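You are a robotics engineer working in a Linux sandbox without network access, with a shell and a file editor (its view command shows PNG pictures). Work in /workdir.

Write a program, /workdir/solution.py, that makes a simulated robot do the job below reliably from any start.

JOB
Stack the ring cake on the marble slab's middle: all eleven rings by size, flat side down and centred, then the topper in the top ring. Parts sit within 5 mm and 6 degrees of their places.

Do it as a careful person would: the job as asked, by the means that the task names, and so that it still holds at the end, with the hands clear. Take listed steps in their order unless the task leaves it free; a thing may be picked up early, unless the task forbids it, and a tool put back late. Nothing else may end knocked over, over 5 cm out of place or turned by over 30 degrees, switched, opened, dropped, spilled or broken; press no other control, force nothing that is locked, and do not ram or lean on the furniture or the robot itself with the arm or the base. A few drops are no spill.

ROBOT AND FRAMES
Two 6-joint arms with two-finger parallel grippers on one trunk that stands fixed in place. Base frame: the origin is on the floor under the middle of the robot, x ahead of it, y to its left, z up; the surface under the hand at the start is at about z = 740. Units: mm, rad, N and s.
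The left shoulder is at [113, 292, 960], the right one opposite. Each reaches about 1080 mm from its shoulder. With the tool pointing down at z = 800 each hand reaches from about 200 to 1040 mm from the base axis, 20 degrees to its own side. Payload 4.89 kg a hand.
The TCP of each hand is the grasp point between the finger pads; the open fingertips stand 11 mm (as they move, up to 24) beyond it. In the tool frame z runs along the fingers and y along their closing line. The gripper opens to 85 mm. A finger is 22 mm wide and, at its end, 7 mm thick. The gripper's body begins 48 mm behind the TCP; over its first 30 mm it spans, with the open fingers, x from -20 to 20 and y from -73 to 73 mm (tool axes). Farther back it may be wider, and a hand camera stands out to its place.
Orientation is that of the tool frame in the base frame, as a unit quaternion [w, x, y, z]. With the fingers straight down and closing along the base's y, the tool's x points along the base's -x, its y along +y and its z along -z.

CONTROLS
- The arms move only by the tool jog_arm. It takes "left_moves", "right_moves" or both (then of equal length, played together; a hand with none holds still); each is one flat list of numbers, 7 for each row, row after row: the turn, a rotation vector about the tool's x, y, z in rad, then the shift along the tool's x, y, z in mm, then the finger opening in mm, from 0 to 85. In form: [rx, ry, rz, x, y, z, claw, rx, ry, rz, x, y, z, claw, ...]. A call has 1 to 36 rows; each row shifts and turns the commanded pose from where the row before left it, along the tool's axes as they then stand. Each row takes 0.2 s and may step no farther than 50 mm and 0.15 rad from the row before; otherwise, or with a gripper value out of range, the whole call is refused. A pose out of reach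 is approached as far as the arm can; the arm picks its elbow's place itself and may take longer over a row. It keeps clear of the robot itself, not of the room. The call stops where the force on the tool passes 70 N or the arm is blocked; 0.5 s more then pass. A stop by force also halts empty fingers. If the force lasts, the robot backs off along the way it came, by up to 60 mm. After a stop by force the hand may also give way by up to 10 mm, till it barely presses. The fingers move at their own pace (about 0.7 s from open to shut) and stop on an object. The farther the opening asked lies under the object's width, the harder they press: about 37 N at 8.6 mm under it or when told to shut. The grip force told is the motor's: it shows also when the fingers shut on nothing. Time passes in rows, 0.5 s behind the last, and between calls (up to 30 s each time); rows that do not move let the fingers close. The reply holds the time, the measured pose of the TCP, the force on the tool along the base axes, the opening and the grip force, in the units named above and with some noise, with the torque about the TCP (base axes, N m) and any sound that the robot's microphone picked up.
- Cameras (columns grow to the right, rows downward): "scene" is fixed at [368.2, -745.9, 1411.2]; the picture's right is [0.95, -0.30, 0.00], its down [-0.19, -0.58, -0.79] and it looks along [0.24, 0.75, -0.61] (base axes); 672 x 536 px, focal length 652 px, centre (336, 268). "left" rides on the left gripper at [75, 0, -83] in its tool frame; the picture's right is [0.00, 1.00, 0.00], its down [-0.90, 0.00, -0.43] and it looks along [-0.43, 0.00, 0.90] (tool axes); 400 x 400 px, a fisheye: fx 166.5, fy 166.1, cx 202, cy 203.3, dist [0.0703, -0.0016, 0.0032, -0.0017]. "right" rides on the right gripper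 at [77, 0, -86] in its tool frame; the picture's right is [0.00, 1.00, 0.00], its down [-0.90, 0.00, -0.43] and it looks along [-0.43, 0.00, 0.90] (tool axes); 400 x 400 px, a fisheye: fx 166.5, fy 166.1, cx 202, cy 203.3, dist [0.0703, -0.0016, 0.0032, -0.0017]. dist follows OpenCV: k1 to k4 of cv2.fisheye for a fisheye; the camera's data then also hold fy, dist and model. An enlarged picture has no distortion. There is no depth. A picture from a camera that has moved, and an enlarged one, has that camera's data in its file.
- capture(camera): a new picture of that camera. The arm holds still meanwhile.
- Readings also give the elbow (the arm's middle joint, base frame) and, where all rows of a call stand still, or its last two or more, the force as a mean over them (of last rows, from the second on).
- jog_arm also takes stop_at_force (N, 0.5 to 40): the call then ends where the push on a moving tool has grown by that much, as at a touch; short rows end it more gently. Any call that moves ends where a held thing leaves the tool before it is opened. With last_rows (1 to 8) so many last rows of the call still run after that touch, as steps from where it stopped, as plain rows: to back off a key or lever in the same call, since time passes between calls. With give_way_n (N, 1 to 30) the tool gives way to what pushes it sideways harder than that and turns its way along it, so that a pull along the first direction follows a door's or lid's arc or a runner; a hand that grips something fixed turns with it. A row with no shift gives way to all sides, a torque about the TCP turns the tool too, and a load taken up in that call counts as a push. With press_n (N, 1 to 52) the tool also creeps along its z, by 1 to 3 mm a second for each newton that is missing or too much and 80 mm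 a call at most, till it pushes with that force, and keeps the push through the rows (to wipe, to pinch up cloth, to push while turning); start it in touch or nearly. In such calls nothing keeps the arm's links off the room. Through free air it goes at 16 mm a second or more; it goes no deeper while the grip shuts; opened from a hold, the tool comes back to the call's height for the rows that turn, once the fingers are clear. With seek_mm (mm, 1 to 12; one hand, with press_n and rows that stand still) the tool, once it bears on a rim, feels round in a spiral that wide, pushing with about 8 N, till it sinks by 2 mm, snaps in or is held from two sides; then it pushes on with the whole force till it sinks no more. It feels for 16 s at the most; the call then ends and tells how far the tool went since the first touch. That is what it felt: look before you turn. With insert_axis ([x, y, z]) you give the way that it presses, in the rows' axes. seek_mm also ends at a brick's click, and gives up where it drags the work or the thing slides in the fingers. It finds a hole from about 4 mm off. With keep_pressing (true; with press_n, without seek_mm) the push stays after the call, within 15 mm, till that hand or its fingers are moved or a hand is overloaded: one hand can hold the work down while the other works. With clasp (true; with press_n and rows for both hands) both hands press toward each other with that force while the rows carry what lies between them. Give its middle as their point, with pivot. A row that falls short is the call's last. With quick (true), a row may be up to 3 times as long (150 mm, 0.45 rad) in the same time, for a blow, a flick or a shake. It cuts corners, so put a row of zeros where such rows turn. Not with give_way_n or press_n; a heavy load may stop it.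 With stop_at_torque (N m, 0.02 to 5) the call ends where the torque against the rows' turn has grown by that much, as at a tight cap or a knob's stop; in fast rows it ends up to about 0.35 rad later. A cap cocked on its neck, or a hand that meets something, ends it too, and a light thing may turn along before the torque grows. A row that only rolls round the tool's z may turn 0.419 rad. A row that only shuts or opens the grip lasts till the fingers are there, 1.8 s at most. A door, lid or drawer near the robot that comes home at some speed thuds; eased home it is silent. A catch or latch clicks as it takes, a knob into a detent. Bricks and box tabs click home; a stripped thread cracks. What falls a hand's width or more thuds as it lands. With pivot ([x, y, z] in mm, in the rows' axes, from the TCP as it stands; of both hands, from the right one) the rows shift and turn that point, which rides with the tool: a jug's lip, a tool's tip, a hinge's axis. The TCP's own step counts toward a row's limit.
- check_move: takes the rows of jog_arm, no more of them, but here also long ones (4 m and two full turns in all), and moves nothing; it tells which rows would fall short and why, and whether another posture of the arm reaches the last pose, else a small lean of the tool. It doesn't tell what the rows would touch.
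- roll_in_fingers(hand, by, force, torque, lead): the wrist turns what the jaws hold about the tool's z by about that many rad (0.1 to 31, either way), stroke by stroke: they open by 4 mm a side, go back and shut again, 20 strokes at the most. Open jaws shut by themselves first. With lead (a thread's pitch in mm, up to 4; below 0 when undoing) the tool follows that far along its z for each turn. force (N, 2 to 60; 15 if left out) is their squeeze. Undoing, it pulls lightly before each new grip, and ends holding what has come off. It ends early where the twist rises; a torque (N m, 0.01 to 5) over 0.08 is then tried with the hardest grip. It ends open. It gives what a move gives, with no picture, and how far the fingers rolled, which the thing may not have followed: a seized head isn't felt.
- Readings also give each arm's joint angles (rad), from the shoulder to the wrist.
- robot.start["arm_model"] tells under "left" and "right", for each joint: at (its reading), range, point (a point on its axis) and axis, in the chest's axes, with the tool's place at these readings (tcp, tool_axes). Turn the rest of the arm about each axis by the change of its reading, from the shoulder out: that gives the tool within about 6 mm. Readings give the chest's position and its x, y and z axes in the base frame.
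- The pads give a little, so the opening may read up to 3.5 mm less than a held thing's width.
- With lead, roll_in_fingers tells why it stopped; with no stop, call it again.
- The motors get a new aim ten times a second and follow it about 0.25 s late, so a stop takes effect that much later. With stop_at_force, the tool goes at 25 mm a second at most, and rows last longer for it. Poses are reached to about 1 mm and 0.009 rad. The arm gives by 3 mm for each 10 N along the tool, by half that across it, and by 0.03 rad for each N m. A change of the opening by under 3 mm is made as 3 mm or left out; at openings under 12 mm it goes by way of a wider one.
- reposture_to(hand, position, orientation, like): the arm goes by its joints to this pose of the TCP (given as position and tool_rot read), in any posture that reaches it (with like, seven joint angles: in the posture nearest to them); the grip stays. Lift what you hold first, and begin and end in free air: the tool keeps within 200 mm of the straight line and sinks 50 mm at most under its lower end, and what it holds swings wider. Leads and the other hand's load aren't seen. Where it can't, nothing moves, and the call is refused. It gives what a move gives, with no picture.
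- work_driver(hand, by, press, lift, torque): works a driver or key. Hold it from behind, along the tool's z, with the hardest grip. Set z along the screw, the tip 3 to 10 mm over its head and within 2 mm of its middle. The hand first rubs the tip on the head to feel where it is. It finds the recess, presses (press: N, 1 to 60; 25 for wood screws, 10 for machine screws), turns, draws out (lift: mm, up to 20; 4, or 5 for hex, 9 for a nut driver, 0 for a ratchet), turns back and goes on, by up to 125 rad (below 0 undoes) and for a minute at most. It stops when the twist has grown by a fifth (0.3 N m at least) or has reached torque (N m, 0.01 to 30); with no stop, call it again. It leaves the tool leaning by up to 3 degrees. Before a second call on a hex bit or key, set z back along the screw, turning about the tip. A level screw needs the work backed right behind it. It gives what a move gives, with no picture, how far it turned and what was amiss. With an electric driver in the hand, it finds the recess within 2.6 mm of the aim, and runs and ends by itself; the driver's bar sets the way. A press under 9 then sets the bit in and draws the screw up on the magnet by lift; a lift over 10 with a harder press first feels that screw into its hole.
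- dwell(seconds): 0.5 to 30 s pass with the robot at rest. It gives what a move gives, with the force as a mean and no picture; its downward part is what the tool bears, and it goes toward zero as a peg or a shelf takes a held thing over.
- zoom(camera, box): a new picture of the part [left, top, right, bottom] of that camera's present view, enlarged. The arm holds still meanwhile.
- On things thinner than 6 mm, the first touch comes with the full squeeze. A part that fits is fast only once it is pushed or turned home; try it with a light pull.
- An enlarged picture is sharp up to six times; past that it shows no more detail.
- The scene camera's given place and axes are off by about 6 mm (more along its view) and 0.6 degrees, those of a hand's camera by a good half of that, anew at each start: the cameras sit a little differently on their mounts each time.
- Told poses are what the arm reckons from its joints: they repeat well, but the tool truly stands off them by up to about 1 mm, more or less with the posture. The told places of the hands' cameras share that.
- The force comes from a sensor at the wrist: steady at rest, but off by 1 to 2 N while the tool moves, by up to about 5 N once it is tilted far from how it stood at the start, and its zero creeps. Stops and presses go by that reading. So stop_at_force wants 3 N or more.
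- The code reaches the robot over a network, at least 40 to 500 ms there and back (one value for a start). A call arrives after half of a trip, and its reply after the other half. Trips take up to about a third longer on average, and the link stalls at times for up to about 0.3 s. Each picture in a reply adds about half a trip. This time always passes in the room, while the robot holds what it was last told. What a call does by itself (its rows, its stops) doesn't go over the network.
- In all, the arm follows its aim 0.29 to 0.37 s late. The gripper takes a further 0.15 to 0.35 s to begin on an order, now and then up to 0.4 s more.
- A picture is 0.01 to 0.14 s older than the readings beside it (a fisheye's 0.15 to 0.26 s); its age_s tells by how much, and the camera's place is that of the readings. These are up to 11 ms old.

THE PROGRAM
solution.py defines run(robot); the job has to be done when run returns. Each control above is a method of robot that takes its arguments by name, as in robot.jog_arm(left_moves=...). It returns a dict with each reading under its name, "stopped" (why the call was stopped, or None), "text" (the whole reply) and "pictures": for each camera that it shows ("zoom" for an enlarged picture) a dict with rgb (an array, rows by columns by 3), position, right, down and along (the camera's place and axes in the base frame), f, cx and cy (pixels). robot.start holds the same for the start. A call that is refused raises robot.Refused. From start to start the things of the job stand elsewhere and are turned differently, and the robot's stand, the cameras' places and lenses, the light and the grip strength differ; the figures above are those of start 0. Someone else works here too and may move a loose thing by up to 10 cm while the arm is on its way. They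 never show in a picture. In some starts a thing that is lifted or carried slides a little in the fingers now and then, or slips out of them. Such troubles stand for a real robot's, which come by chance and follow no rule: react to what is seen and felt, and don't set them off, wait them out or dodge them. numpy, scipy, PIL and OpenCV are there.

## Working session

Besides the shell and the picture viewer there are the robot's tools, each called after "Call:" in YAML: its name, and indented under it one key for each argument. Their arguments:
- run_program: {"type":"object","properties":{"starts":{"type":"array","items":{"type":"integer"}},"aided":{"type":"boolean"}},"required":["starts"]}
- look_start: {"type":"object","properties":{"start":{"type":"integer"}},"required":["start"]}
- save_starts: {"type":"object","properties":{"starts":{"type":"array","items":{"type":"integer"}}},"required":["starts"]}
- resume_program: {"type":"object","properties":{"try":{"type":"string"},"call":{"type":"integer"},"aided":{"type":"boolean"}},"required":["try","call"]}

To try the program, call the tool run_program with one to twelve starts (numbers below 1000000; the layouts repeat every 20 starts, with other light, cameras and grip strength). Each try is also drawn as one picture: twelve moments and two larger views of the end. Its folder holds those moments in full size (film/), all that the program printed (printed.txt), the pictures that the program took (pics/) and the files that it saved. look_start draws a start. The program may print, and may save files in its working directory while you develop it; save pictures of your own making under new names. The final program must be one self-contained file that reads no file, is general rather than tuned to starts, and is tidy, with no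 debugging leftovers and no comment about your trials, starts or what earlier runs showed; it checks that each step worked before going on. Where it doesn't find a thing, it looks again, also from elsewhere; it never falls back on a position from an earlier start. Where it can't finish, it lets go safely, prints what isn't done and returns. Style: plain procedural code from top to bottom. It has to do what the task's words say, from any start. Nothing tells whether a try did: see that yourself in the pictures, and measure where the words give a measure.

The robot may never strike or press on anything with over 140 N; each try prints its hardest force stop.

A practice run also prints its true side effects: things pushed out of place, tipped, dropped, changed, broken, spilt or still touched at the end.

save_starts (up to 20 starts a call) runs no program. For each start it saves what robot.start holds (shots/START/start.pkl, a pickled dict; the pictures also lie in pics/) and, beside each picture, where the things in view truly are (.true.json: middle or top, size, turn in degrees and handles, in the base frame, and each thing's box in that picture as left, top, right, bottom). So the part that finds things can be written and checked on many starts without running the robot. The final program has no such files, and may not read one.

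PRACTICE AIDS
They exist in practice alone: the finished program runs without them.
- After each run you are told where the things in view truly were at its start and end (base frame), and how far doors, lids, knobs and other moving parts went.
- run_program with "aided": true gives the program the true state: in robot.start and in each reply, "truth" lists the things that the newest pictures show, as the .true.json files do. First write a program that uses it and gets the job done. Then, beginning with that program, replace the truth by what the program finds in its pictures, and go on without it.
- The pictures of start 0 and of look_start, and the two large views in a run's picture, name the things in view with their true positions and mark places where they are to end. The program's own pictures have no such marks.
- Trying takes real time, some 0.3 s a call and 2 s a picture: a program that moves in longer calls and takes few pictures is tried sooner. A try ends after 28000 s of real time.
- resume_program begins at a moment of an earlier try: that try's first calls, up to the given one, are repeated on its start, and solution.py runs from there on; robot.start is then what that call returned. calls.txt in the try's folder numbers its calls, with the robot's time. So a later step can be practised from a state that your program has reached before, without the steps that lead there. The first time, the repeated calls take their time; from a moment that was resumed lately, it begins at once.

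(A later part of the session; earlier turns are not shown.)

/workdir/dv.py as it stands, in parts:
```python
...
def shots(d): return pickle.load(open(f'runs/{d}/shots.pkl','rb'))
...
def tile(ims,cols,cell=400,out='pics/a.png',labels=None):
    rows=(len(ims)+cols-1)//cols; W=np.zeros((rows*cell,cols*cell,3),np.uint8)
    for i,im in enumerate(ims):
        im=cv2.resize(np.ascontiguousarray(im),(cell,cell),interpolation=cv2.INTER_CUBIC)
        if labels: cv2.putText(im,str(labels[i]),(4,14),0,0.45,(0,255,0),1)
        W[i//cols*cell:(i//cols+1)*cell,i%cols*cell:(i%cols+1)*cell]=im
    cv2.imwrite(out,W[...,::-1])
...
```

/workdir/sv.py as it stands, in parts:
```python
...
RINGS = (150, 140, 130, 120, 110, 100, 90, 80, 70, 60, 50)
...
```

```bash
cd /workdir && cat src/d_job.py
```

```text
# ---------------------------------------------------------------- finding things

def find_slab(robot, hand):
    """Look for the slab from several places. Returns the middle of its top, or None."""
    for x, y in ((600, 0), (750, 0), (450, 0), (600, 200), (600, -200)):
        view = look_at(robot, hand, np.array([x, y, stack_top()]), 220 if stacked else 320)
        score, x, y = circles(view, "pale", SLAB_TOP, [(SLAB_RADIUS, 1)], 0.05)[0]
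        log('  find_slab', score, x, y)
        if score > 0.42:
            return np.array([x, y, SLAB_TOP])
    return None


def calibrate(robot, hand):
    """Find the slab, and from three views of its edge how the camera sits on the hand."""
    make_room(robot, hand)
    for _ in range(3):
        middle = find_slab(robot, hand)
        if middle is None:
            continue
        views = [look_at(robot, hand, middle, distance, half, yaw)
                 for distance, half, yaw in ((200, 95, 1.3), (320, 75, 0.0), (200, 95, -1.3))]

        def shape(values):
            return np.array([*values[6:], SLAB_TOP]), LEVEL, [SLAB_OUTLINE], values[:6]
        values, share = fit(views, "pale", shape, [0] * 6 + [*middle[:2]],
                            [8] * 3 + [0.012] * 3 + [30] * 2, (25, 10, 4, 2.5), 0.015)
        log(hand, 'calib', values[:3], 1000 * values[3:6], 'share', share, err('marble', values[6:]))
        if share > 0.85:
            mounts[hand], slabs[hand] = values[:6], np.array([*values[6:], SLAB_TOP])
            return True
    return False


def view_stack(robot, hand):
    """Look straight down on the slab and note anew where it is. Returns the view, or None."""
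    middle = slabs[hand]
    for _ in range(3):
        view = look_at(robot, hand, middle, 370 + (stack_top() - SLAB_TOP) / 4, 55)
        seen, share = fit_slab(view, middle)
        log('  view_stack', seen - slabs[hand], share, err('marble', seen))
        if share > 0.4 and np.linalg.norm(seen - middle) < 8:
            shift = seen - slabs[hand]
            for each in SIDE if np.linalg.norm(shift) > 4 else [hand]:
                slabs[each] = slabs[each] + shift
            return view
        middle = find_slab(robot, hand)
        if middle is None:
            return None
    return None


def seat_for(hand, size):
    """Where the foot of the next part belongs."""
    seat = slabs[hand] + RING_HEIGHT * len(stacked) * UP
    return seat + stacked[RINGS[-1]] - PEG * UP if size == TOPPER else seat


def tilt_of(frame):
    return np.arccos(min(frame[2, 2], 1.0))


def hand_for(spot):
    return "left" if spot[1] > slabs["left"][1] else "right"


def is_stack_top(view, foot):
    """Whether the view shows the stack's top ring in the direction of this foot."""
    eye, top = camera_pose(view)[0], slabs[view["hand"]] + RING_HEIGHT * (len(stacked) - 0.5) * UP
    sight = foot + RING_HEIGHT / 2 * UP - eye
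    return bool(stacked) and np.linalg.norm(eye + sight * (top[2] - eye[2]) / sight[2] - top) < 10


def sightings(views, size, may_lie_high=True):
    """The feet and frames in which the views seem to show this part, the likeliest first."""
    found = []
    raised = [*(SHEET_FLOOR + np.array([12, 24, 40])), stack_top()] if may_lie_high else []
    for view in views:
        for score, spot in candidates(view, size, [SHEET_FLOOR]) + candidates(view, size, raised):
            doubt = min(spot[2] - SHEET_FLOOR, 30) / 150
            if size == TOPPER:
                found.append((score - doubt, spot, LEVEL))
                continue
            foot, frame, wider, share = fit_part([view], size, spot, lean=0.1)
            if share > 0.3 and abs(wider) < 7 and not is_stack_top(view, foot):
                found.append((share - abs(wider) / 20 - doubt, foot, frame))
        if may_lie_high and size != TOPPER:
            leaning = best_tilted([view], size, poses_against_stack(view["hand"], size))
            found += [(score - 0.35, foot, frame) for score, foot, frame in leaning if score > 0.75]
    return [item[1:] for item in best_apart(found)]


def survey(robot, hand, spot):
    make_room(robot, hand)
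    surveys[hand] = look_at(robot, hand, np.array([*spot[:2], SLAB_TOP]), 320)


def inspect(robot, size, spot):
    """Measure a loose part in three views. Returns the upright view, its foot and frame, or None."""
    hand = hand_for(spot)
    make_room(robot, hand)
    for _ in range(2):
        view = look_at(robot, hand, spot, 216, 80)
        poses = sightings([view], size)
        if not poses:
            log('  inspect: nothing at', spot)
            return None
        aimed, spot = spot, poses[0][0]
        if np.linalg.norm((spot - aimed)[:2]) < 20:
            break
    views = [view] + look_aslant(robot, hand, spot, 216)
    if size == TOPPER:
        fits = [fit_part(views, size, foot, rise=20) for foot, _ in poses[:2]]
    else:
        tilted = best_tilted(views, size, poses_around(spot))[0][1:]
        fits = [fit_pose(views, size, foot, frame) for foot, frame in poses[:2] + [tilted]]
    foot, frame, wider, share = max(fits, key=lambda result: result[3] - abs(result[2]) / 20)
    log('  inspect', size, hand, foot, 'tilt %.1f wider %.1f share %.2f' % (np.degrees(tilt_of(frame)), wider, share), err3(size, foot, frame))
    if share < (0.6 if tilt_of(frame) < 0.6 else 0.5) or abs(wider) > 4.5:
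        return None
    if tilt_of(frame) * size / 2 < 2.5 and abs(foot[2] - SHEET_FLOOR) < 2.5:
        foot, frame = np.array([*foot[:2], SHEET_FLOOR]), LEVEL
    return view, foot, frame


def inspect_seat(robot, hand, size):
    """Measure a part on top of the stack. Returns the upright view, its foot and frame, or None."""
    view = view_stack(robot, hand)
    if view is None:
        return None
    seat = seat_for(hand, size)
    if size == TOPPER:
        plan, _, wider, share = fit_part([view], size, seat)
    else:
        plan, wider, share = fit_hole(view, size, seat)
    log('  flat', plan - seat, 'wider %.1f share %.2f' % (wider, share), off(size))
    if share < 0.5 or wider > 3 and size != TOPPER:
        return None
    views = look_aslant(robot, hand, seat, 240)
    if size == TOPPER:
        foot, frame, wider, share = fit_part(views, size, plan, rise=10)
        lies_flat = abs(foot[2] - seat[2]) < 5
    else:
        foot, frame, wider, share = fit_pose(views, size, plan, LEVEL)
        lies_flat = tilt_of(frame) * size / 2 < 4.5 and abs(foot[2] - seat[2]) < 5
    log('  seat', foot - seat, 'tilt %.1f wider %.1f share %.2f' % (np.degrees(tilt_of(frame)), wider, share))
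    if share < 0.6:
        return None
    if lies_flat:
        return view, np.array([*(plan + foot)[:2] / 2, seat[2]]), LEVEL
    return (view, foot, frame) if abs(wider) < 4.5 else None


def locate(robot, size, last_seen):
    """Find a loose part: where it was seen last, then by looking around anew."""
    if last_seen is None:
        last_seen = next((foot for foot, _ in sightings(surveys.values(), size, False)), None)
    found = None if last_seen is None else inspect(robot, size, last_seen)
    if found:
        return found
    hands = sorted(SIDE, key=lambda hand: last_seen is not None and hand != hand_for(last_seen))
    for ahead, aside in ((0, 170), (40, 300), (-150, 150), (120, 100), (140, 330)):
        for hand in hands:
            survey(robot, hand, slabs[hand][:2] + (ahead, SIDE[hand] * aside))
            for foot, _ in sightings([surveys[hand]], size)[:2]:
                found = inspect(robot, size, foot)
                if found:
                    return found
    return None


# ---------------------------------------------------------------- gripping

def grips_for(size):
    """The grips for a part, the gentlest first. The last one has a finger outside the part.

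    A grip gives how far from the part's axis the TCP goes and three openings: clear of the
    part, nearly touching it, and holding it.
    """
    if size == TOPPER:
        return [dict(kind="around", offset=0.0, clear=50.0, near=44.0, tight=34.0)]
    around = dict(kind="around", offset=0.0, clear=size + 14.0, near=size + 6.0, tight=0.8 * size + 5)
    if size < 70:
        return [around]
    hole = np.sqrt((size / 2 - WALL) ** 2 - FINGER_HALF_WIDTH ** 2)
    span, wall = 2 * (hole - FINGER_THICKNESS), size / 2 - hole
    spread = dict(kind="spread", offset=0.0, clear=span - 13, near=span - 4, tight=span + 8)
    pinch = dict(kind="pinch", offset=hole + wall / 2, clear=wall + 9, near=wall + 3,
                 tight=12.6)
    if spread["tight"] > 85:
        return [pinch]
    return [spread] * 6 + [pinch if size > 70 else around]


def axes_along(direction):
    """Fingers down and closing along this direction, with the camera on the robot's side."""
    return pointing_down(np.arctan2(direction[1], direction[0]) % np.pi - np.pi / 2)


def free_direction(view, size, foot, frame, grip, tried):
    """The untried direction from the part's axis in which fingers and hand have the most room.

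    A pinch holds best on a lobe of the wall or midway between two.
    """
    hand, offset, opening = view["hand"], grip["offset"], grip["clear"]
    angles = np.radians(np.arange(0, 360, 5))
    if grip["kind"] == "pinch":
        angles = lobe_angle(view, size, foot, frame) + np.radians(np.arange(0, 360, 22.5) - 1)
    outward = np.stack([np.cos(angles), np.sin(angles), 0 * angles], 1)
    across = np.cross(UP, outward)
    depth, side = (grid.ravel() for grid in np.meshgrid(np.arange(0, 27, 2), np.arange(-18, 19, 3)))
    weight = np.tile(np.where((depth < 17) & (np.abs(side) < 14), 1.0, 0.3), 2)
    if grip["kind"] == "spread":
        depth = depth / 2
    along = np.concatenate([offset + opening / 2 + depth, offset - opening / 2 - depth])
    points = along[:, None] * outward[:, None] + np.tile(side, 2)[:, None] * across[:, None]
    eye, axes = camera_pose(view)
    clutter = 0
    for measure, scale in (("warm", 0.1), ("light", 1.0)):
        seen = sample(view, measure, (foot + points @ frame.T - eye) @ axes)
        clutter += np.nan_to_num(np.minimum(np.abs(seen - np.nanmedian(seen)) / scale, 1), nan=0.3)
    cost = clutter @ weight / weight.sum()
    cost += 0.02 * SIDE[hand] * outward[:, 1] if offset else 0.05 * np.abs(outward[:, 0])
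    for direction in tried:
        if offset:
            cost += 0.2 * (outward @ direction < 0.5) + 0.1 * (outward @ direction > np.cos(0.13))
        else:
            cost += np.abs(outward @ direction) > np.cos(0.13)
    for k, direction in enumerate(outward):
        position, axes = foot + frame @ (offset * direction + 20 * UP), frame @ axes_along(direction)
        cost[k] += 3 * (len(stacked) > 0 and stack_clearance(hand, position, axes) < 12)
        cost[k] += max(0, SHEET_FLOOR + 50 - (position + HAND_CORNERS[:5] @ axes.T)[:, 2].min()) / 30
    return outward[cost.argmin()]


def let_go(robot, hand, position):
    """Lower a loaded hand gently toward this position, open it and draw it up."""
    grip, up = loaded[hand][0], -aims[hand][1][:, 2]
    st = move(robot, hand, [leg(position + 7 * up, step=5), leg(position, step=2), leg()], stop_at_force=5)
    log('  down', st, aims[hand][0] - position, readings[hand + '_ft_force'], wf(hand))
    move(robot, hand, [leg(opening=grip["clear"]), leg(), leg(aims[hand][0] + 50 * up, step=12)])
    del loaded[hand]


def put_back(robot, hand):
    """Set a part down where it was taken up."""
    _, position, axes = loaded[hand]
    height = max(aims[hand][0][2], position[2])
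    move(robot, hand, [leg([*position[:2], height], axes, step=25), leg(position, step=10)])
    let_go(robot, hand, position + (LIFT - 1.5) * axes[:, 2])


def has_slipped(hand):
    """Whether a pinch has lost its ring. The other grips are too light to tell by their force."""
    return loaded[hand][0]["kind"] == "pinch" and readings[hand + "_finger_force"] < 0.6


def settle(robot, hand):
    """Wait until the fingers press steadily."""
    for _ in range(8):
        before = readings[hand + "_gripper_width"]
        readings.update(robot.dwell(seconds=1.0))
        log('  settle', wf(hand))
        if (abs(readings[hand + "_gripper_width"] - before) < 0.5
                and readings[hand + "_finger_force"] > 0.6):
            return


def squeeze(robot, hand, size, grip):
    """Tighten a pinch in small steps until it is firm, yet short of denting the cake."""
    for opening in grip["tight"] - 0.6 * np.arange(5):
        move(robot, hand, [leg(opening=grip["near"]), leg(opening=opening)] + pause(3))
        replies = [robot.dwell(seconds=0.5) for _ in range(4)]
        width, force = (np.mean([reply[hand + key] for reply in replies])
                        for key in ("_gripper_width", "_finger_force"))
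        log('  squeeze', opening, width, force)
        if force > 5.9 - (RINGS[0] - size) / 20 or width < 13.85:
            return


def pick(robot, hand, size, foot, frame, grip, outward):
    """Take a part up. Returns where its foot then lies in the tool's frame, or None."""
    axes, up = frame @ axes_along(outward), frame @ UP
    spot = foot + grip["offset"] * frame @ outward
    clear, near, tight = grip["clear"], grip["near"], grip["tight"]

    def tips_at(height, opening):
        return spot + (height + tip_reach(opening)) * up

    height = TOPPER_HEIGHT if size == TOPPER else RING_HEIGHT
    if move(robot, hand, way_to(hand, tips_at(height + 12, clear), axes, clear) + pause(3)):
        return None
    lies_low = foot[2] < SHEET_FLOOR + 3 and tilt_of(frame) < 0.05
    seen, _, wider, share = fit_part([snap(robot, hand, tag='last')], size, foot, frame, (6, 3, 2))
    log('  last', grip['kind'], 'dir %.0f' % np.degrees(np.arctan2(outward[1], outward[0])), phase(size, outward), seen - foot, 'wider %.1f share %.2f' % (wider, share), err(size, seen))
    if lies_low and (share < 0.3 or np.linalg.norm(seen - foot) > 4):
        return None
    move(robot, hand, [leg(tips_at(height + 3, clear))])
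    level = 11.0 if size == TOPPER else -5.0 if lies_low else 0.5 if grip["kind"] == "spread" else 2.5
    touched = move(robot, hand, [leg(tips_at(level, clear), step=2), leg()], stop_at_force=4)
    reached = (aims[hand][0] - tips_at(0, clear)) @ up
    log('  floor', touched is not None, reached)
    if touched and reached > max(level, 0) + 3:
        return None
    floor = reached if touched and lies_low else 0.0
    level = reached + 0.4 if touched else max(level, 0.4)
    position = tips_at(level, min(near, tight))
    move(robot, hand, [leg(tips_at(level, min(clear, tight))), leg(opening=near)])
    if grip["kind"] == "pinch":
        squeeze(robot, hand, size, grip)
    elif grip["kind"] == "spread":
        move(robot, hand, [leg(position), leg(), leg(opening=tight)])
    else:
        move(robot, hand, [leg(opening=tight)])
        settle(robot, hand)
    stopped = move(robot, hand, [leg(position + 4 * up), leg(position + LIFT * up, step=10)] + pause(3))
    log('  lifted', stopped, wf(hand))
    return None if stopped else axes.T @ (foot + floor * up - position)


def is_held(view, size, grip, held):
    """Whether the part hangs in the fingers as it should."""
    hand = view["hand"]
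    if grip["kind"] == "pinch":
        return not has_slipped(hand) and fit_droop(view, size, held) < 0.17
    position, axes = measured_pose(hand)
    foot = position + axes @ held
    seen, frame, _, share = fit_part([view], size, foot, axes @ pointing_down(), (4, 3, 2), 2, 0.05, 1)
    log('  is_held', axes.T @ (seen - foot), 'share', share)
    return share > 0.35 or grip["kind"] == "around" and readings[hand + "_finger_force"] > 0.6


# ---------------------------------------------------------------- stacking

def carry(robot, hand, size, grip, held):
    """Bring a held part over its seat. Returns the hand's position that seats it, or None."""
    pinched = grip["kind"] == "pinch"
    level = axes_along(aims[hand][1][:, 1])
    # A pinched ring is held with its far side a little raised, and high enough to sag safely.
    axes = level @ turn([-np.sign(held[1]) * 0.045 * pinched, 0, 0])
    margin = 0.45 * size if pinched else 30
    for _ in range(3):
        position = aims[hand][0]
        goal = seat_for(hand, size) - axes @ (held * (1, 0, 1)) - level[:, 1] * held[1] + INJECT(size)
        above = goal + margin * UP
        back = (position - above) * (1, 1, 0)
        beside = above + back * min(1, (SLAB_RADIUS + size / 2) / max(np.linalg.norm(back), 1))
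        clear = max(position[2], SHEET_FLOOR + 20 + margin + held[2])
        CARRYING(grip)
        stopped = move(robot, hand, [leg([*position[:2], clear], step=15),
                                     leg([*beside[:2], max(clear, above[2])], step=25),
                                     leg(axes=axes), leg(above, step=20)] + pause(3))
        view = snap(robot, hand, tag='over')
        log('  over', stopped, wf(hand), inhand(hand, size), off(size))
        if stopped or pinched and not is_held(view, size, grip, held):
            return None
        seen, share = fit_slab(view, slabs[hand], (5, 3, 2.5))
        log('  slab check', seen - slabs[hand], share)
        if share > 0.2 and np.linalg.norm(seen - slabs[hand]) < 4:
            return goal
        if view_stack(robot, hand) is None:
            return None
    return None


def nudge(robot, hand, size, foot, seat, give):
    """Slide the top ring onto its seat with the pad of one finger, which sinks in by give."""
    grip = grips_for(size)[-1]
    opening = grip["clear"]
    foot = np.array([*foot[:2], seat[2]])
    outward = (foot - seat) / np.linalg.norm(foot - seat)
    level = (4 + tip_reach(opening)) * UP
    start = foot + grip["offset"] * outward + level
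    end = seat + ((size - opening) / 2 - give) * outward + level
    move(robot, hand, way_to(hand, start + 20 * UP, axes_along(outward), opening) + pause(1))
    if not move(robot, hand, [leg(start, step=4)], stop_at_force=4):
        move(robot, hand, [leg(end, step=2), leg(), leg(end + 3 * outward)])
    log('  nudged', readings['stopped'], readings[hand + '_ft_force'])
    move(robot, hand, [leg(aims[hand][0] + 40 * UP, step=12)])


def transfer(robot, size, found, grip, tried):
    """Take a part from where it was found to its seat. Returns whether it left its place."""
    view, foot, frame = found
    hand = view["hand"]
    tried.append(free_direction(view, size, foot, frame, grip, tried))
    held = pick(robot, hand, size, foot, frame, grip, tried[-1])
    if held is None:
        move(robot, hand, [leg(opening=grip["clear"])])
        return False
    position, axes, _ = aims[hand]
    loaded[hand] = (grip, position, axes)
    view = snap(robot, hand, tag='held')
    log('  held', inhand(hand, size), 'expected', held)
    if not is_held(view, size, grip, held):
        log('  PUT BACK')
        put_back(robot, hand)
        return False
    goal = carry(robot, hand, size, grip, held)
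    if goal is not None:
        let_go(robot, hand, goal + 1.5 * UP)
    elif has_slipped(hand):
        log('  LOST')
        move(robot, hand, [leg(opening=grip["clear"])])
        del loaded[hand]
    else:
        log('  PUT BACK')
        put_back(robot, hand)
    return True


def add_part(robot, size, hand=None):
    """Put one part on the stack, trying again whenever a step fails. Returns whether it sits.

    With a hand given, the part may be on its seat already, and that hand looks there first.
    """
    grips, tried, last_seen, pushed = grips_for(size), [], None, None
    nudges, give = 0, 0.012 * size
    for _ in range(20):
        found = inspect_seat(robot, hand, size) if hand else None
        if found:
            _, foot, frame = found
            seat = seat_for(hand, size)
            miss = np.linalg.norm((foot - seat)[:2])
            lies_flat = frame is LEVEL and foot[2] == seat[2]
            if lies_flat and miss < (2.8 if nudges < 4 and size != TOPPER else 4):
                stacked[size] = (foot - seat) * (1, 1, 0)
                return True
            if lies_flat and size != TOPPER and miss < 20:
                if nudges:
                    give += np.clip((foot - seat) @ pushed, -2, 2)
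                pushed = (foot - seat) / miss
                nudge(robot, hand, size, foot, seat, give)
                nudges += 1
                continue
        else:
            found = locate(robot, size, last_seen)
            if not found:
                return False
            if hand and stacked and found[1][2] < SLAB_TOP + 5:
                # The part fell on its way and may have shifted the top ring.
                log('  RECHECK')
                if not add_part(robot, stacked.popitem()[0], hand):
                    return False
                last_seen, hand = found[1], None
                continue
        last_seen = found[1]
        moved = transfer(robot, size, found, grips[len(tried) % len(grips)], tried)
        hand = found[0]["hand"] if moved or last_seen[2] > SLAB_TOP + 5 else None
        if moved:
            tried.clear()
    return False


def build_cake(robot):
    """Stack all parts. Returns what went wrong, or None."""
    for hand in ("right", "left"):
        if not calibrate(robot, hand):
            return "the marble slab was not found"
        survey(robot, hand, slabs[hand][:2] + (40, SIDE[hand] * 290))
    for size in PARTS:
        log('==', size)
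        if not add_part(robot, size):
            log('GAVE UP', size)
            return "a part could not be found or seated"
    return None


def run(robot):
    readings.update(robot.start)
    for hand in SIDE:
        aims[hand] = (*measured_pose(hand), 85.0)
        mounts[hand] = np.zeros(6)
    try:
        problem = build_cake(robot)
    except robot.Refused as refusal:
        problem = f"a call was refused ({refusal})"
    for hand in SIDE:
        try:
            if hand in loaded:
                put_back(robot, hand)
            park(robot, hand)
        except robot.Refused as refusal:
            print(f"The {hand} hand could not be drawn back: {refusal}")
    if problem:
        missing = ["topper" if size == TOPPER else f"{size} mm ring"
                   for size in PARTS if size not in stacked]
        print(f"Not finished: {problem}. Not stacked: {', '.join(missing)}.")
    else:
        print("The cake is stacked.")
```

```bash
cd /workdir && cat src/z_dev.py; cat sm.sh lg.sh t32.py
```

```text
# ================================================================ development only
import pickle
np.set_printoptions(precision=1, suppress=True, linewidth=200)
LOG = open('log.txt', 'w'); TRUTH = {}; SHOTS = []
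def log(*a): print(*[('%.2f' % v if isinstance(v, float) else v) for v in a], file=LOG, flush=True)
def learn(reply):
    for t in reply.get('truth', []):
        if t['name'] == 'cake ring': TRUTH[int(np.ceil(max(t['size'][:2]) / 10 - 0.15) * 10)] = t
        elif t['name'].startswith('choc'): TRUTH[TOPPER] = t
        else: TRUTH[t['name'].split()[0]] = t
def err(size, foot):
    return 'err %s' % (foot[:2] - TRUTH[size]['centre'][:2]) if size in TRUTH else ''
def phase(size, u):
    return 'ph %.0f' % ((np.degrees(np.arctan2(u[1], u[0])) - TRUTH[size]['yaw'] + 11.25) % 22.5 - 11.25) if size in TRUTH else ''
def wf(h): return 'w%s F%s' % (readings[h + '_gripper_width'], readings[h + '_finger_force'])
def inhand(h, size):
    if size not in TRUTH: return ''
    t = TRUTH[size]; p, R, _ = aims[h]
    return 'true %s tilt %s size %s' % (R.T @ (t['centre'] - p), t['tilt'], t['size'])
def off(size):
    if size not in TRUTH: return ''
    t = TRUTH[size]
    return 'off %s z %s tilt %s' % (np.subtract(t['centre'][:2], TRUTH['marble']['centre'][:2]), t['foot_top_z'], t['tilt'])
class Spy:
    def __init__(self, robot): self.robot = robot
    def __getattr__(self, name):
        thing = getattr(self.robot, name)
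        if name not in ('capture', 'zoom'): return thing
        def call(**kw):
            reply = thing(**kw); learn(reply); return reply
        return call
_snap = snap
def snap(robot, hand, half=None, tag=''):
    import inspect as I
    view = _snap(robot, hand, half)
    SHOTS.append(dict(tag=tag or '/'.join(f.function for f in I.stack()[1:3]), hand=hand, pic={k: v for k, v in view.items() if k not in ('warm', 'pale', 'cocoa', 'light', 'amber')},
                      aim=aims[hand], pose=measured_pose(hand), mount=mounts[hand], slab=slabs.get(hand), stacked=dict(stacked), truth=dict(TRUTH),
                      w=readings[hand + '_gripper_width'], F=readings[hand + '_finger_force']))
    return view
_run = run
def run(robot):
    learn(robot.start)
    try: _run(Spy(robot))
    finally:
        log('clock', readings['clock'], 'pictures', len(SHOTS))
        pickle.dump(SHOTS, open('shots.pkl', 'wb'))
RNG = np.random.default_rng(1)
def INJECT(size): return np.zeros(3)
def err3(size, foot, frame):
    if size not in TRUTH: return ''
    t = TRUTH[size]; h = TOPPER_HEIGHT if size == TOPPER else RING_HEIGHT
    return 'err %s tt %s' % (foot + frame @ UP * h / 2 - t['centre'], t['tilt'])
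DROP = dict(p=0.0, grip=None)
def CARRYING(grip):
    if RNG.random() < DROP['p']: DROP['grip'] = grip
def spy_jog(self, **kw):
    grip, DROP['grip'] = DROP['grip'], None
    if grip:
        key = [k for k in kw if k.endswith('_moves')][0]; rows = np.array(kw[key]).reshape(-1, 7)
        k = RNG.integers(0, len(rows) - 4); log('  INJECTED drop at row', k, 'of', len(rows))
        rows[k:k + 4, 6] = grip['near']; kw[key] = [float(v) for v in rows.ravel()]
    return self.robot.jog_arm(**kw)
Spy.jog_arm = spy_jog
_move = move
def move(robot, hand, legs, **options):
    st = _move(robot, hand, legs, **options)
    if st and 'as much as was asked' not in st and 'left the tool' not in st:
        import inspect as I
        log('  MOVE FAILED in', I.stack()[1].function, st[:150], aims[hand][0], readings['text'][:300].replace('\n', ' '))
    return st
OFF = dict(p=0.0)
def INJECT(size):
    if size == TOPPER or RNG.random() >= OFF['p']: return np.zeros(3)
    a, r = RNG.uniform(0, 6.3), RNG.uniform(3, 8); log('  INJECTED offset', r * np.array([np.cos(a), np.sin(a)]))
    return r * np.array([np.cos(a), np.sin(a), 0])
_run2 = run
def run(robot):
    global RNG
    RNG = np.random.default_rng(int(abs(sum(robot.start['left_position']) * 10)))
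    _run2(robot)
for r in runs/$1_*; do r=${r#runs/}; printf "$r "; sh lg.sh $r | awk '/^==/{printf " %s:", $2} /inspect/{printf "i"} /^ last/{printf "P"} /PUT BACK/{printf "b"} /LOST/{printf "L"} /RECHECK/{printf "R"} /LEFT/{printf "l"} /nudged/{printf "n"} /^ seat/{printf "s"} /^ flat/{printf "f"} /^ over/{printf "o"} /INJECTED drop/{printf "*"} /INJECTED off/{printf "+"} /MOVE FAILED/{printf "!"} /GAVE/{printf " GAVEUP"}' | sed 's/iPofs\( \|$\)/.\1/g'; echo; done
# lg.sh run [from-size [to-size]]
awk -v a="== $2" -v b="== $3" 'BEGIN{p=(a=="== ")} $0==a{p=1} $0==b{p=0} p' runs/$1/log.txt | grep -v "view_stack\|slab check\|droop\|settle\|  floor\|lifted None\|find_slab" | sed 's/stopped in row \([0-9]*\) ([a-z]* hand): the force on the tool changed.*went/TOUCH\1/; s/stopped in row \([0-9]*\) ([a-z]* hand): the held thing left the tool; the commanded pose is now the measured one/LEFT\1/; s/size \[[^]]*\]//; s/expected.*//; s/  */ /g' | cut -c1-125
from dv import *
import sys
S=shots(sys.argv[1]); size=int(sys.argv[2]); k=[i for i,s in enumerate(S) if PARTS[min(len(s['stacked']),11)]==size][0]+int(sys.argv[3]); n=int(sys.argv[4])
for i in range(k,k+n):
    s=S[i]; print(i,s['tag'],' '.join('%d:%s t%s'%(d,np.subtract(s['truth'][d]['centre'],s['truth']['marble']['centre']).astype(int),s['truth'][d]['tilt']) for d in (size,size+10,size+20,size+30) if d in s['truth']))
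tile([S[i]['pic']['rgb'] for i in range(k,k+n)],4,350,labels=['%d %s'%(i,S[i]['tag']) for i in range(k,k+n)])
```

```bash
cd /workdir && sh lg.sh 047_start107 130 90; echo; sh lg.sh 047_start109 130 100; cat dv.py
```

```text
== 130
 inspect 130 left [574.9 157.8 743.4] tilt 0.4 wider 0.5 share 1.00 err [ 0.9 0.8 -0.6] tt 0
 last pinch dir 15 ph 1 [ 0.2 -1. 0. ] wider 0.9 share 0.74 err [ 1.2 -0.3]
 squeeze 12.60 14.50 5.03
 held true [ -1.7 -56.7 18.1] tilt 1 
 over LEFT6 w12.0 F0.0 true [ 40.3 -21.1 108. ] tilt 0 off [ 48. 242.] z [744.0, 760.0] tilt 0
 LOST
 flat [-0.8 -0.4 0. ] wider 6.0 share 1.00 off [ 48. 242.] z [744.0, 760.0] tilt 0
 inspect 130 left [594.8 164.4 743.5] tilt 0.4 wider 0.4 share 1.00 err [ 0.7 0.4 -0.5] tt 0
 RECHECK
 flat [-1. -0.4 0. ] wider 0.9 share 1.00 off [-1. 0.] z [774.0, 790.0] tilt 0
 seat [-1.1 -0.3 -0.3] tilt 0.1 wider 0.3 share 1.00
 inspect 130 left [594.9 164.7 743. ] tilt 0.4 wider 0.8 share 1.00 err [ 0.8 0.8 -1. ] tt 0
 last pinch dir 37 ph 1 [ 0.8 -1.4 0. ] wider 1.0 share 0.75 err [ 1.6 -0.7]
 squeeze 12.60 14.40 5.40
 held true [ -0.8 -56.7 17.9] tilt 0 
 over None w14.4 F5.0 true [ -1. -57.4 18.6] tilt 2 off [1. 0.] z [846.0, 868.0] tilt 2
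 down None [0. 0. 0.] [-0.1, -0.1, 0.2] w14.4 F5.0
 flat [ 1.3 -0.2 0. ] wider 0.8 share 1.00 off [1. 0.] z [790.0, 806.0] tilt 0
 seat [ 1.4 0.1 -0.6] tilt 0.1 wider 0.5 share 0.98
== 120
 inspect 120 right [ 566.6 -280.6 743.8] tilt 0.3 wider 0.3 share 1.00 err [-1.5 0.4 -0.2] tt 0
 last spread dir -115 ph -10 [-0.2 -0.4 0. ] wider -1.7 share 0.67 err [-1.7 -0. ]
 held true [-0.5 -0.2 44.3] tilt 0 
 is_held [ 1.4 0.5 -0.3] share 0.15
 PUT BACK
 down stopped in row 9 (right hand): the force on the tool changed by as much as was asked; the commanded pose now lies on th
 inspect 120 right [ 565.4 -280.4 743.6] tilt 0.2 wider 0.4 share 1.00 err [-1.6 0.6 -0.4] tt 0
 last spread dir 90 ph -8 [-0.2 -0.4 0. ] wider -1.9 share 0.65 err [-1.8 0.2]
 held true [-0.5 -0.7 10.7] tilt 0 
 is_held [ 0.2 -0.8 0.1] share 0.64
 over None w80.4 F0.1 true [-0.8 0.5 10.1] tilt 1 off [0. 1.] z [834.0, 852.0] tilt 1
 down None [0. 0. 0.] [-0.1, 0.0, 1.8] w80.8 F0.1
 flat [ 2.5 -2.6 0. ] wider -6.7 share 0.68 off [0. 2.] z [806.0, 822.0] tilt 0
 seat [ 0.2 1.6 -1.2] tilt 0.8 wider 0.1 share 0.91
== 110
 inspect 110 right [ 712.7 -270.6 743.9] tilt 0.3 wider 0.3 share 1.00 err [-1.3 0.4 -0.1] tt 0
 last spread dir -85 ph 2 [ 0.3 -0.6 0. ] wider -1.0 share 0.62 err [-1. -0.2]
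 held true [-0.3 -0.4 11.9] tilt 0 
 is_held [-0.3 -0.3 0.1] share 0.69
 over None w70.0 F0.1 true [-1.2 0.4 12.7] tilt 0 off [0. 1.] z [850.0, 867.0] tilt 0
 down None [0. 0. 0.] [0.0, -0.5, -0.3] w70.0 F0.0
 flat [-0.6 0. 0. ] wider 0.1 share 0.72 off [-1. 1.] z [822.0, 838.0] tilt 0
 seat [-0.8 0.5 -0.7] tilt 1.2 wider -0.3 share 0.93
== 100
 inspect 100 left [723.7 141.1 743.2] tilt 0.3 wider 1.0 share 1.00 err [ 0.6 1.1 -0.8] tt 0
 last spread dir 90 ph 2 [ 1.7 0.1 -0. ] wider 0.9 share 0.75 err [2.3 1.2]
 held true [-0.3 -2.1 14.1] tilt 0 
 is_held [-1.2 -0.5 -1. ] share 0.74
 over None w58.4 F0.1 true [-178.2 215.9 137.6] tilt 0 off [179. 217.] z [744.0, 760.0] tilt 0
 down None [0. 0. 0.] [-0.5, 0.7, 0.3] w58.4 F0.0
 flat [-0.2 0.2 0. ] wider 6.7 share 0.80 off [179. 217.] z [744.0, 760.0] tilt 0
 inspect 100 left [725.5 140.2 743.2] tilt 0.3 wider 0.9 share 1.00 err [ 0.5 1.2 -0.8] tt 0
 RECHECK
 flat [-0.5 0.3 0. ] wider 0.7 share 0.75 off [-1. 1.] z [822.0, 838.0] tilt 0
 seat [-0.5 0.5 -0.6] tilt 0.9 wider 0.3 share 0.96
 inspect 100 left [725.3 140.4 743.4] tilt 0.3 wider 0.8 share 1.00 err [ 0.3 1.3 -0.6] tt 0
 last spread dir 90 ph 2 [ 1.2 0.2 -0. ] wider 0.7 share 0.75 err [1.6 1.5]
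 held true [ 0.3 -1.4 14.2] tilt 0 
 is_held [-1.3 -0.5 -0.5] share 0.74
 over None w59.2 F0.1 true [-0.1 -0.2 14.6] tilt 0 off [1. 1.] z [867.0, 883.0] tilt 0
 down None [0. 0. 0.] [0.3, 0.5, 0.9] w59.2 F0.0
 flat [ 1.4 -0.1 0. ] wider 0.4 share 1.00 off [1. 0.] z [838.0, 854.0] tilt 0
 seat [ 1.2 0.4 -0.1] tilt 0.7 wider 0.3 share 0.99

== 130
 inspect 130 left [622. 195.8 742.5] tilt 0.3 wider 1.0 share 1.00 err [-0. 0.8 -1.5] tt 0
 last pinch dir 13 ph 1 [-0. 0.2 -0. ] wider 0.7 share 0.80 err [0. 1.]
 squeeze 12.60 14.12 5.25
 held true [ 0. -57.4 17.3] tilt 0 
 over None w14.0 F4.1 true [ -0.7 -56.5 17.6] tilt 2 off [1. 0.] z [847.0, 870.0] tilt 2
 down None [0. 0. 0.] [0.3, 0.1, 0.9] w14.0 F4.8
 flat [ 2.6 11.5 0. ] wider -8.8 share 0.46 off [-2. 14.] z [790.0, 806.0] tilt 0
 inspect: nothing at [622. 195.8 744. ]
 inspect 130 right [632.6 -0.2 789.6] tilt 0.3 wider 0.2 share 0.90 err [-0.5 -1.3 -0.4] tt 0
 last pinch dir 37 ph 1 [ 0.6 -1.2 0. ] wider 1.0 share 0.50 err [ 0.1 -2.5]
 squeeze 12.60 14.00 5.50
 held true [ 1. -57.3 19.3] tilt 1 
 over None w14.0 F4.3 true [ 1.8 -57.5 18.7] tilt 3 off [-2. -1.] z [846.0, 871.0] tilt 3
 down None [0. 0. 0.] [-0.3, 0.3, 0.2] w14.0 F4.5
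 flat [-2.1 -0.5 0. ] wider 1.0 share 0.91 off [-2. -1.] z [790.0, 806.0] tilt 0
 seat [-2.2 0.1 -0.5] tilt 0.4 wider 0.1 share 0.81
== 120
 inspect 120 right [ 614.9 -231.1 743.6] tilt 0.0 wider 0.6 share 1.00 err [-0.1 -1.1 -0.4] tt 0
 last spread dir -90 ph -2 [ 1.2 -0.3 0. ] wider 0.9 share 0.75 err [ 1.1 -1.4]
 held true [0.9 0.1 8.7] tilt 1 
 is_held [ 0.7 -2. -1.7] share 0.74
 over None w80.0 F0.1 true [1.7 0.4 9.1] tilt 1 off [-2. -2.] z [835.0, 853.0] tilt 1
 down None [0. 0. 0.] [0.3, 0.1, 0.4] w80.0 F0.0
 flat [ 5.3 -0.6 0. ] wider -10.9 share 0.54 off [-1. -2.] z [806.0, 822.0] tilt 0
 seat [-1.8 -1.6 0. ] tilt 0.8 wider -0.1 share 0.90
== 110
 inspect 110 right [ 761. -236.9 743.9] tilt 0.2 wider 0.4 share 1.00 err [-1. -1.9 -0.1] tt 0
 last spread dir 100 ph -9 [0.6 0. 0. ] wider 1.0 share 0.71 err [-0.4 -1.9]
 held true [-0.2 1.9 47. ] tilt 0 
 is_held [ 2.2 -3.6 -1.9] share 0.16
 PUT BACK
 down stopped in row 9 (right hand): the force on the tool changed by as much as was asked; the commanded pose now lies on th
 inspect 110 right [ 759.9 -237.8 743.8] tilt 0.1 wider 0.6 share 1.00 err [-1.1 -1.8 -0.2] tt 0
 last spread dir 90 ph 2 [ 0.7 -0. 0. ] wider 1.2 share 0.72 err [-0.4 -1.9]
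 held true [ 0.9 -0.2 12.1] tilt 0 
 is_held [ 0.4 -1.5 -0.7] share 0.70
 over None w69.2 F0.1 true [-124.8 -223.1 119.7] tilt 0 off [ 125. -225.] z [744.0, 760.0] tilt 0
 down None [0. 0. 0.] [0.8, -0.3, 1.2] w69.2 F0.0
 flat [ 5.1 -0.7 0. ] wider -4.8 share 0.54 off [ 125. -225.] z [744.0, 760.0] tilt 0
 seat [ -1.6 -1.7 -16.2] tilt 0.7 wider 10.0 share 0.85
 inspect 110 right [ 759.5 -239.6 743.5] tilt 0.2 wider 0.7 share 1.00 err [-0.5 -1.6 -0.5] tt 0
 RECHECK
 flat [ 5.4 -0.7 0. ] wider -11.0 share 0.54 off [-1. -2.] z [806.0, 822.0] tilt 0
 seat [-1.6 -1.5 -0.4] tilt 0.8 wider 0.1 share 0.88
 inspect 110 right [ 759.4 -239.8 743.7] tilt 0.1 wider 0.5 share 1.00 err [-0.6 -1.8 -0.3] tt 0
 last spread dir 100 ph 10 [ 0.7 -0. 0. ] wider 1.1 share 0.72 err [ 0.1 -1.8]
 held true [-0.8 0.6 46.9] tilt 0 
 is_held [ 1.3 -1.6 -0.6] share 0.16
 PUT BACK
 down stopped in row 8 (right hand): the force on the tool changed by as much as was asked; the commanded pose now lies on th
 inspect 110 right [ 758.3 -240.8 744.2] tilt 0.3 wider 0.3 share 1.00 err [-0.7 -1.8 0.2] tt 0
 last spread dir 110 ph -2 [0.8 0.1 0. ] wider 1.1 share 0.70 err [ 0.1 -1.6]
 held true [-0.1 0.8 47. ] tilt 0 
 is_held [ 2.4 -0.9 0.7] share 0.11
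 PUT BACK
 down stopped in row 9 (right hand): the force on the tool changed by as much as was asked; the commanded pose now lies on th
 inspect 110 right [ 757.6 -242. 743.7] tilt 0.3 wider 0.6 share 1.00 err [-0.5 -2. -0.3] tt 0
 last spread dir -90 ph 1 [ 0.7 -0. 0. ] wider 0.7 share 0.77 err [ 0.3 -2. ]
 held true [ 0.6 1. 11.9] tilt 0 
 is_held [ 0.9 -1.4 -1. ] share 0.67
 over None w69.2 F0.1 true [-125.3 -227.9 119.7] tilt 0 off [ 125. -230.] z [744.0, 760.0] tilt 0
 down None [0. 0. 0.] [0.5, -0.1, 1.0] w69.2 F0.1
 flat [ 5.1 -0.7 0. ] wider -4.9 share 0.54 off [ 125. -230.] z [744.0, 760.0] tilt 0
 seat [ -1.4 -1.8 -16.4] tilt 0.7 wider 10.2 share 0.78
 inspect 110 right [ 759.2 -244.5 744.1] tilt 0.2 wider 0.4 share 1.00 err [-0.8 -1.5 0.1] tt 0
 RECHECK
 flat [-1.5 -1.9 0. ] wider 0.8 share 0.93 off [-1. -2.] z [806.0, 822.0] tilt 0
 seat [-1.7 -1.7 -0.2] tilt 0.8 wider -0.1 share 0.88
 inspect 110 right [ 759.2 -244.5 743.7] tilt 0.1 wider 0.6 share 1.00 err [-0.8 -1.5 -0.3] tt 0
 last spread dir 100 ph 10 [ 0.6 -0. 0. ] wider 0.7 share 0.75 err [-0.1 -1.6]
 held true [-0.8 0.4 47. ] tilt 0 
 is_held [ 2.2 -0.9 -1.1] share 0.14
 PUT BACK
 down stopped in row 10 (right hand): the force on the tool changed by as much as was asked; the commanded pose now lies on t
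 inspect 110 right [ 758.4 -245.8 743.9] tilt 0.1 wider 0.5 share 1.00 err [-0.6 -1.8 -0.1] tt 0
 last spread dir -90 ph 1 [ 0.7 -0.1 0. ] wider 0.6 share 0.76 err [ 0.1 -1.9]
 held true [ 0.3 -0.1 47. ] tilt 0 
 is_held [ 1.9 -1.7 -1.6] share 0.17
 PUT BACK
 down stopped in row 9 (right hand): the force on the tool changed by as much as was asked; the commanded pose now lies on th
 inspect 110 right [ 757.7 -247.4 743.8] tilt 0.1 wider 0.6 share 1.00 err [-0.3 -1.4 -0.2] tt 0
 last spread dir 110 ph -2 [0.8 0.1 0. ] wider 1.0 share 0.72 err [ 0.5 -1.4]
 held true [-0.4 0.3 12. ] tilt 0 
 is_held [ 1.2 -0.9 -0.2] share 0.70
 over None w70.0 F0.0 true [ 0.2 1.3 12.7] tilt 0 off [-1. -1.] z [851.0, 867.0] tilt 0
 down None [0. 0. 0.] [0.9, -0.3, 0.7] w70.0 F0.1
 flat [-1.5 -0.9 0. ] wider 0.7 share 0.97 off [-1. -1.] z [822.0, 838.0] tilt 0
 seat [-1.6 -0.7 -0.3] tilt 1.0 wider -0.0 share 0.95
import pickle,numpy as np,cv2
import sv
from sv import *
np.set_printoptions(precision=1,suppress=True,linewidth=200)
def shots(d): return pickle.load(open(f'runs/{d}/shots.pkl','rb'))
def use(s):
    mounts[s['hand']]=s['mount']; aims[s['hand']]=s['aim']; slabs[s['hand']]=s['slab']; stacked.clear(); stacked.update(dict.fromkeys(s['stacked'],np.zeros(3))); readings[s['hand']+'_position']=s['pose'][0]; readings[s['hand']+'_tool_rot']=np.roll(Rotation.from_matrix(s['pose'][1]).as_quat(),1)
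    return view_of(s['pic'],s['hand'])
def tile(ims,cols,cell=400,out='pics/a.png',labels=None):
    rows=(len(ims)+cols-1)//cols; W=np.zeros((rows*cell,cols*cell,3),np.uint8)
    for i,im in enumerate(ims):
        im=cv2.resize(np.ascontiguousarray(im),(cell,cell),interpolation=cv2.INTER_CUBIC)
        if labels: cv2.putText(im,str(labels[i]),(4,14),0,0.45,(0,255,0),1)
        W[i//cols*cell:(i//cols+1)*cell,i%cols*cell:(i%cols+1)*cell]=im
    cv2.imwrite(out,W[...,::-1])
def project(v, P):
    eye, ax = camera_pose(v); c = (np.asarray(P, float) - eye) @ ax
    return ray_px(v, c)
def ray_px(v, c):
    x, y, z = c.T
    if v.get('dist') is not None:
        r = np.hypot(x, y) + 1e-9; a = np.arctan2(r, z); s = a * np.polyval([*v['dist'][::-1], 1], a ** 2) / r
    else: s = 1 / z
    return np.stack([v['cx'] - .5 + v['f'] * s * x, v['cy'] - .5 + (v.get('fy') or v['f']) * s * y], 1)
def big(v, k=1): return cv2.resize(np.ascontiguousarray(v['rgb']), None, fx=k, fy=k, interpolation=cv2.INTER_CUBIC)
def dots(im, px, col, k=1, r=1):
    for p in px: cv2.circle(im, tuple(int(round(c * 16)) for c in (p + .5) * k - .5), r * 16, col, -1, cv2.LINE_AA, 4)
def circ(foot, frame, r, h, n=60):
    a = np.arange(n) * 2 * np.pi / n
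    return foot + np.stack([r * np.cos(a), r * np.sin(a), h + 0 * a], 1) @ frame.T
def tfoot(s, d):
    t = s['truth'][d]; return np.array([*t['centre'][:2], t['foot_top_z'][0]], float)
```

```bash
cd /workdir && cat > t40.py <<'E'
from dv import *
import sys
# print every change of position of stacked rings
for r in sys.argv[1:]:
    S=shots(r); prev={}
    print(r)
    for i,s in enumerate(S):
        for d in s['stacked']:
            if d not in s['truth']: continue
            c=np.array(s['truth'][d]['centre'],float)
            if d in prev and np.linalg.norm(c-prev[d])>2.5:
                print('  shot',i,s['tag'],s['hand'],'n',len(s['stacked']),'ring',d,prev[d],'->',c,'yaw',s['truth'][d]['yaw'],'slab',s['truth']['marble']['centre'], 'prev shot', S[i-1]['tag'])
            prev[d]=c
E
python3 t40.py 047_start107 047_start109; ls runs/047_start107; 
```

```text
047_start107
  shot 65 look_at/view_stack right n 3 ring 130 [547. -78. 798.] -> [553. -87. 798.] yaw 162.0 slab [546.0, -78.0, 749.0] prev shot over
047_start109
  shot 34 look_at/view_stack left n 2 ring 140 [634. -14. 782.] -> [654. -11. 782.] yaw 139.0 slab [635.0, -13.0, 749.0] prev shot over
calls.txt
film
film.png
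log.txt
pics
printed.txt
shots.pkl
solution.py
```

```bash
cd /workdir && cat > t41.py <<'E'
from dv import *
import sys
S=shots(sys.argv[1]); k=int(sys.argv[2]); n=int(sys.argv[3])
for i in range(k,k+n):
    s=S[i]; m=np.array(s['truth']['marble']['centre'])
    print(i,s['tag'],s['hand'],s['pose'][0],' '.join('%d:%s t%s y%s'%(d,np.subtract(s['truth'][d]['centre'],m).astype(int),s['truth'][d]['tilt'],s['truth'][d]['yaw']) for d in RINGS if d in s['truth'] and np.linalg.norm(np.subtract(s['truth'][d]['centre'],m)[:2])<60))
tile([S[i]['pic']['rgb'] for i in range(k,k+n)],4,400,labels=['%d %s'%(i,S[i]['tag']) for i in range(k,k+n)],out=sys.argv[4] if len(sys.argv)>4 else 'pics/a.png')
E
python3 t41.py 047_start107 64 4 pics/a.png; python3 t41.py 047_start109 33 4 pics/b.png; python3 -c "
import cv2,numpy as np
cv2.imwrite('pics/a.png',np.vstack([cv2.imread('pics/a.png'),cv2.imread('pics/b.png')]))"; cat runs/047_start107/printed.txt | head -20; cat runs/047_start109/printed.txt | head
```

```text
64 over right [545.3 -76.9 852.1] 150:[ 0  1 17] t0 y91.0 140:[-1  0 33] t0 y129.0 130:[ 1  0 49] t0 y171.0 120:[ 0  1 94] t1 y-148.0
65 look_at/view_stack right [ 621.5  -76.4 1053.5] 150:[ 0  1 17] t0 y91.0 140:[-1  0 33] t0 y129.0 130:[ 7 -9 49] t0 y162.0 120:[ 0  2 65] t0 y-148.0
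66 look_at/look_aslant right [ 597.9 -150.8  951.6] 150:[ 0  1 17] t0 y91.0 140:[-1  0 33] t0 y129.0 130:[ 7 -9 49] t0 y162.0 120:[ 0  2 65] t0 y-148.0
67 look_at/look_aslant right [538.3 -51.9 975.9] 150:[ 0  1 17] t0 y91.0 140:[-1  0 33] t0 y129.0 130:[ 7 -9 49] t0 y162.0 120:[ 0  2 65] t0 y-148.0
33 over left [691.3  -0.  872.4] 150:[ 2  0 17] t0 y90.0 140:[-1 -1 33] t0 y124.0 130:[  1   0 109] t2 y170.0
34 look_at/view_stack left [ 711.7  -12.7 1050.5] 150:[ 2  0 17] t0 y90.0 140:[19  2 33] t0 y139.0 130:[-2 14 49] t0 y148.0
35 look_at/inspect left [697.9 195.1 875.7] 150:[ 2  0 17] t0 y90.0 140:[19  2 33] t0 y139.0 130:[-2 14 49] t0 y148.0
36 look_at/survey left [711.5 156.1 993.6] 150:[ 2  0 17] t0 y90.0 140:[19  2 33] t0 y139.0 130:[-2 14 49] t0 y148.0
The cake is stacked.
The cake is stacked.
```

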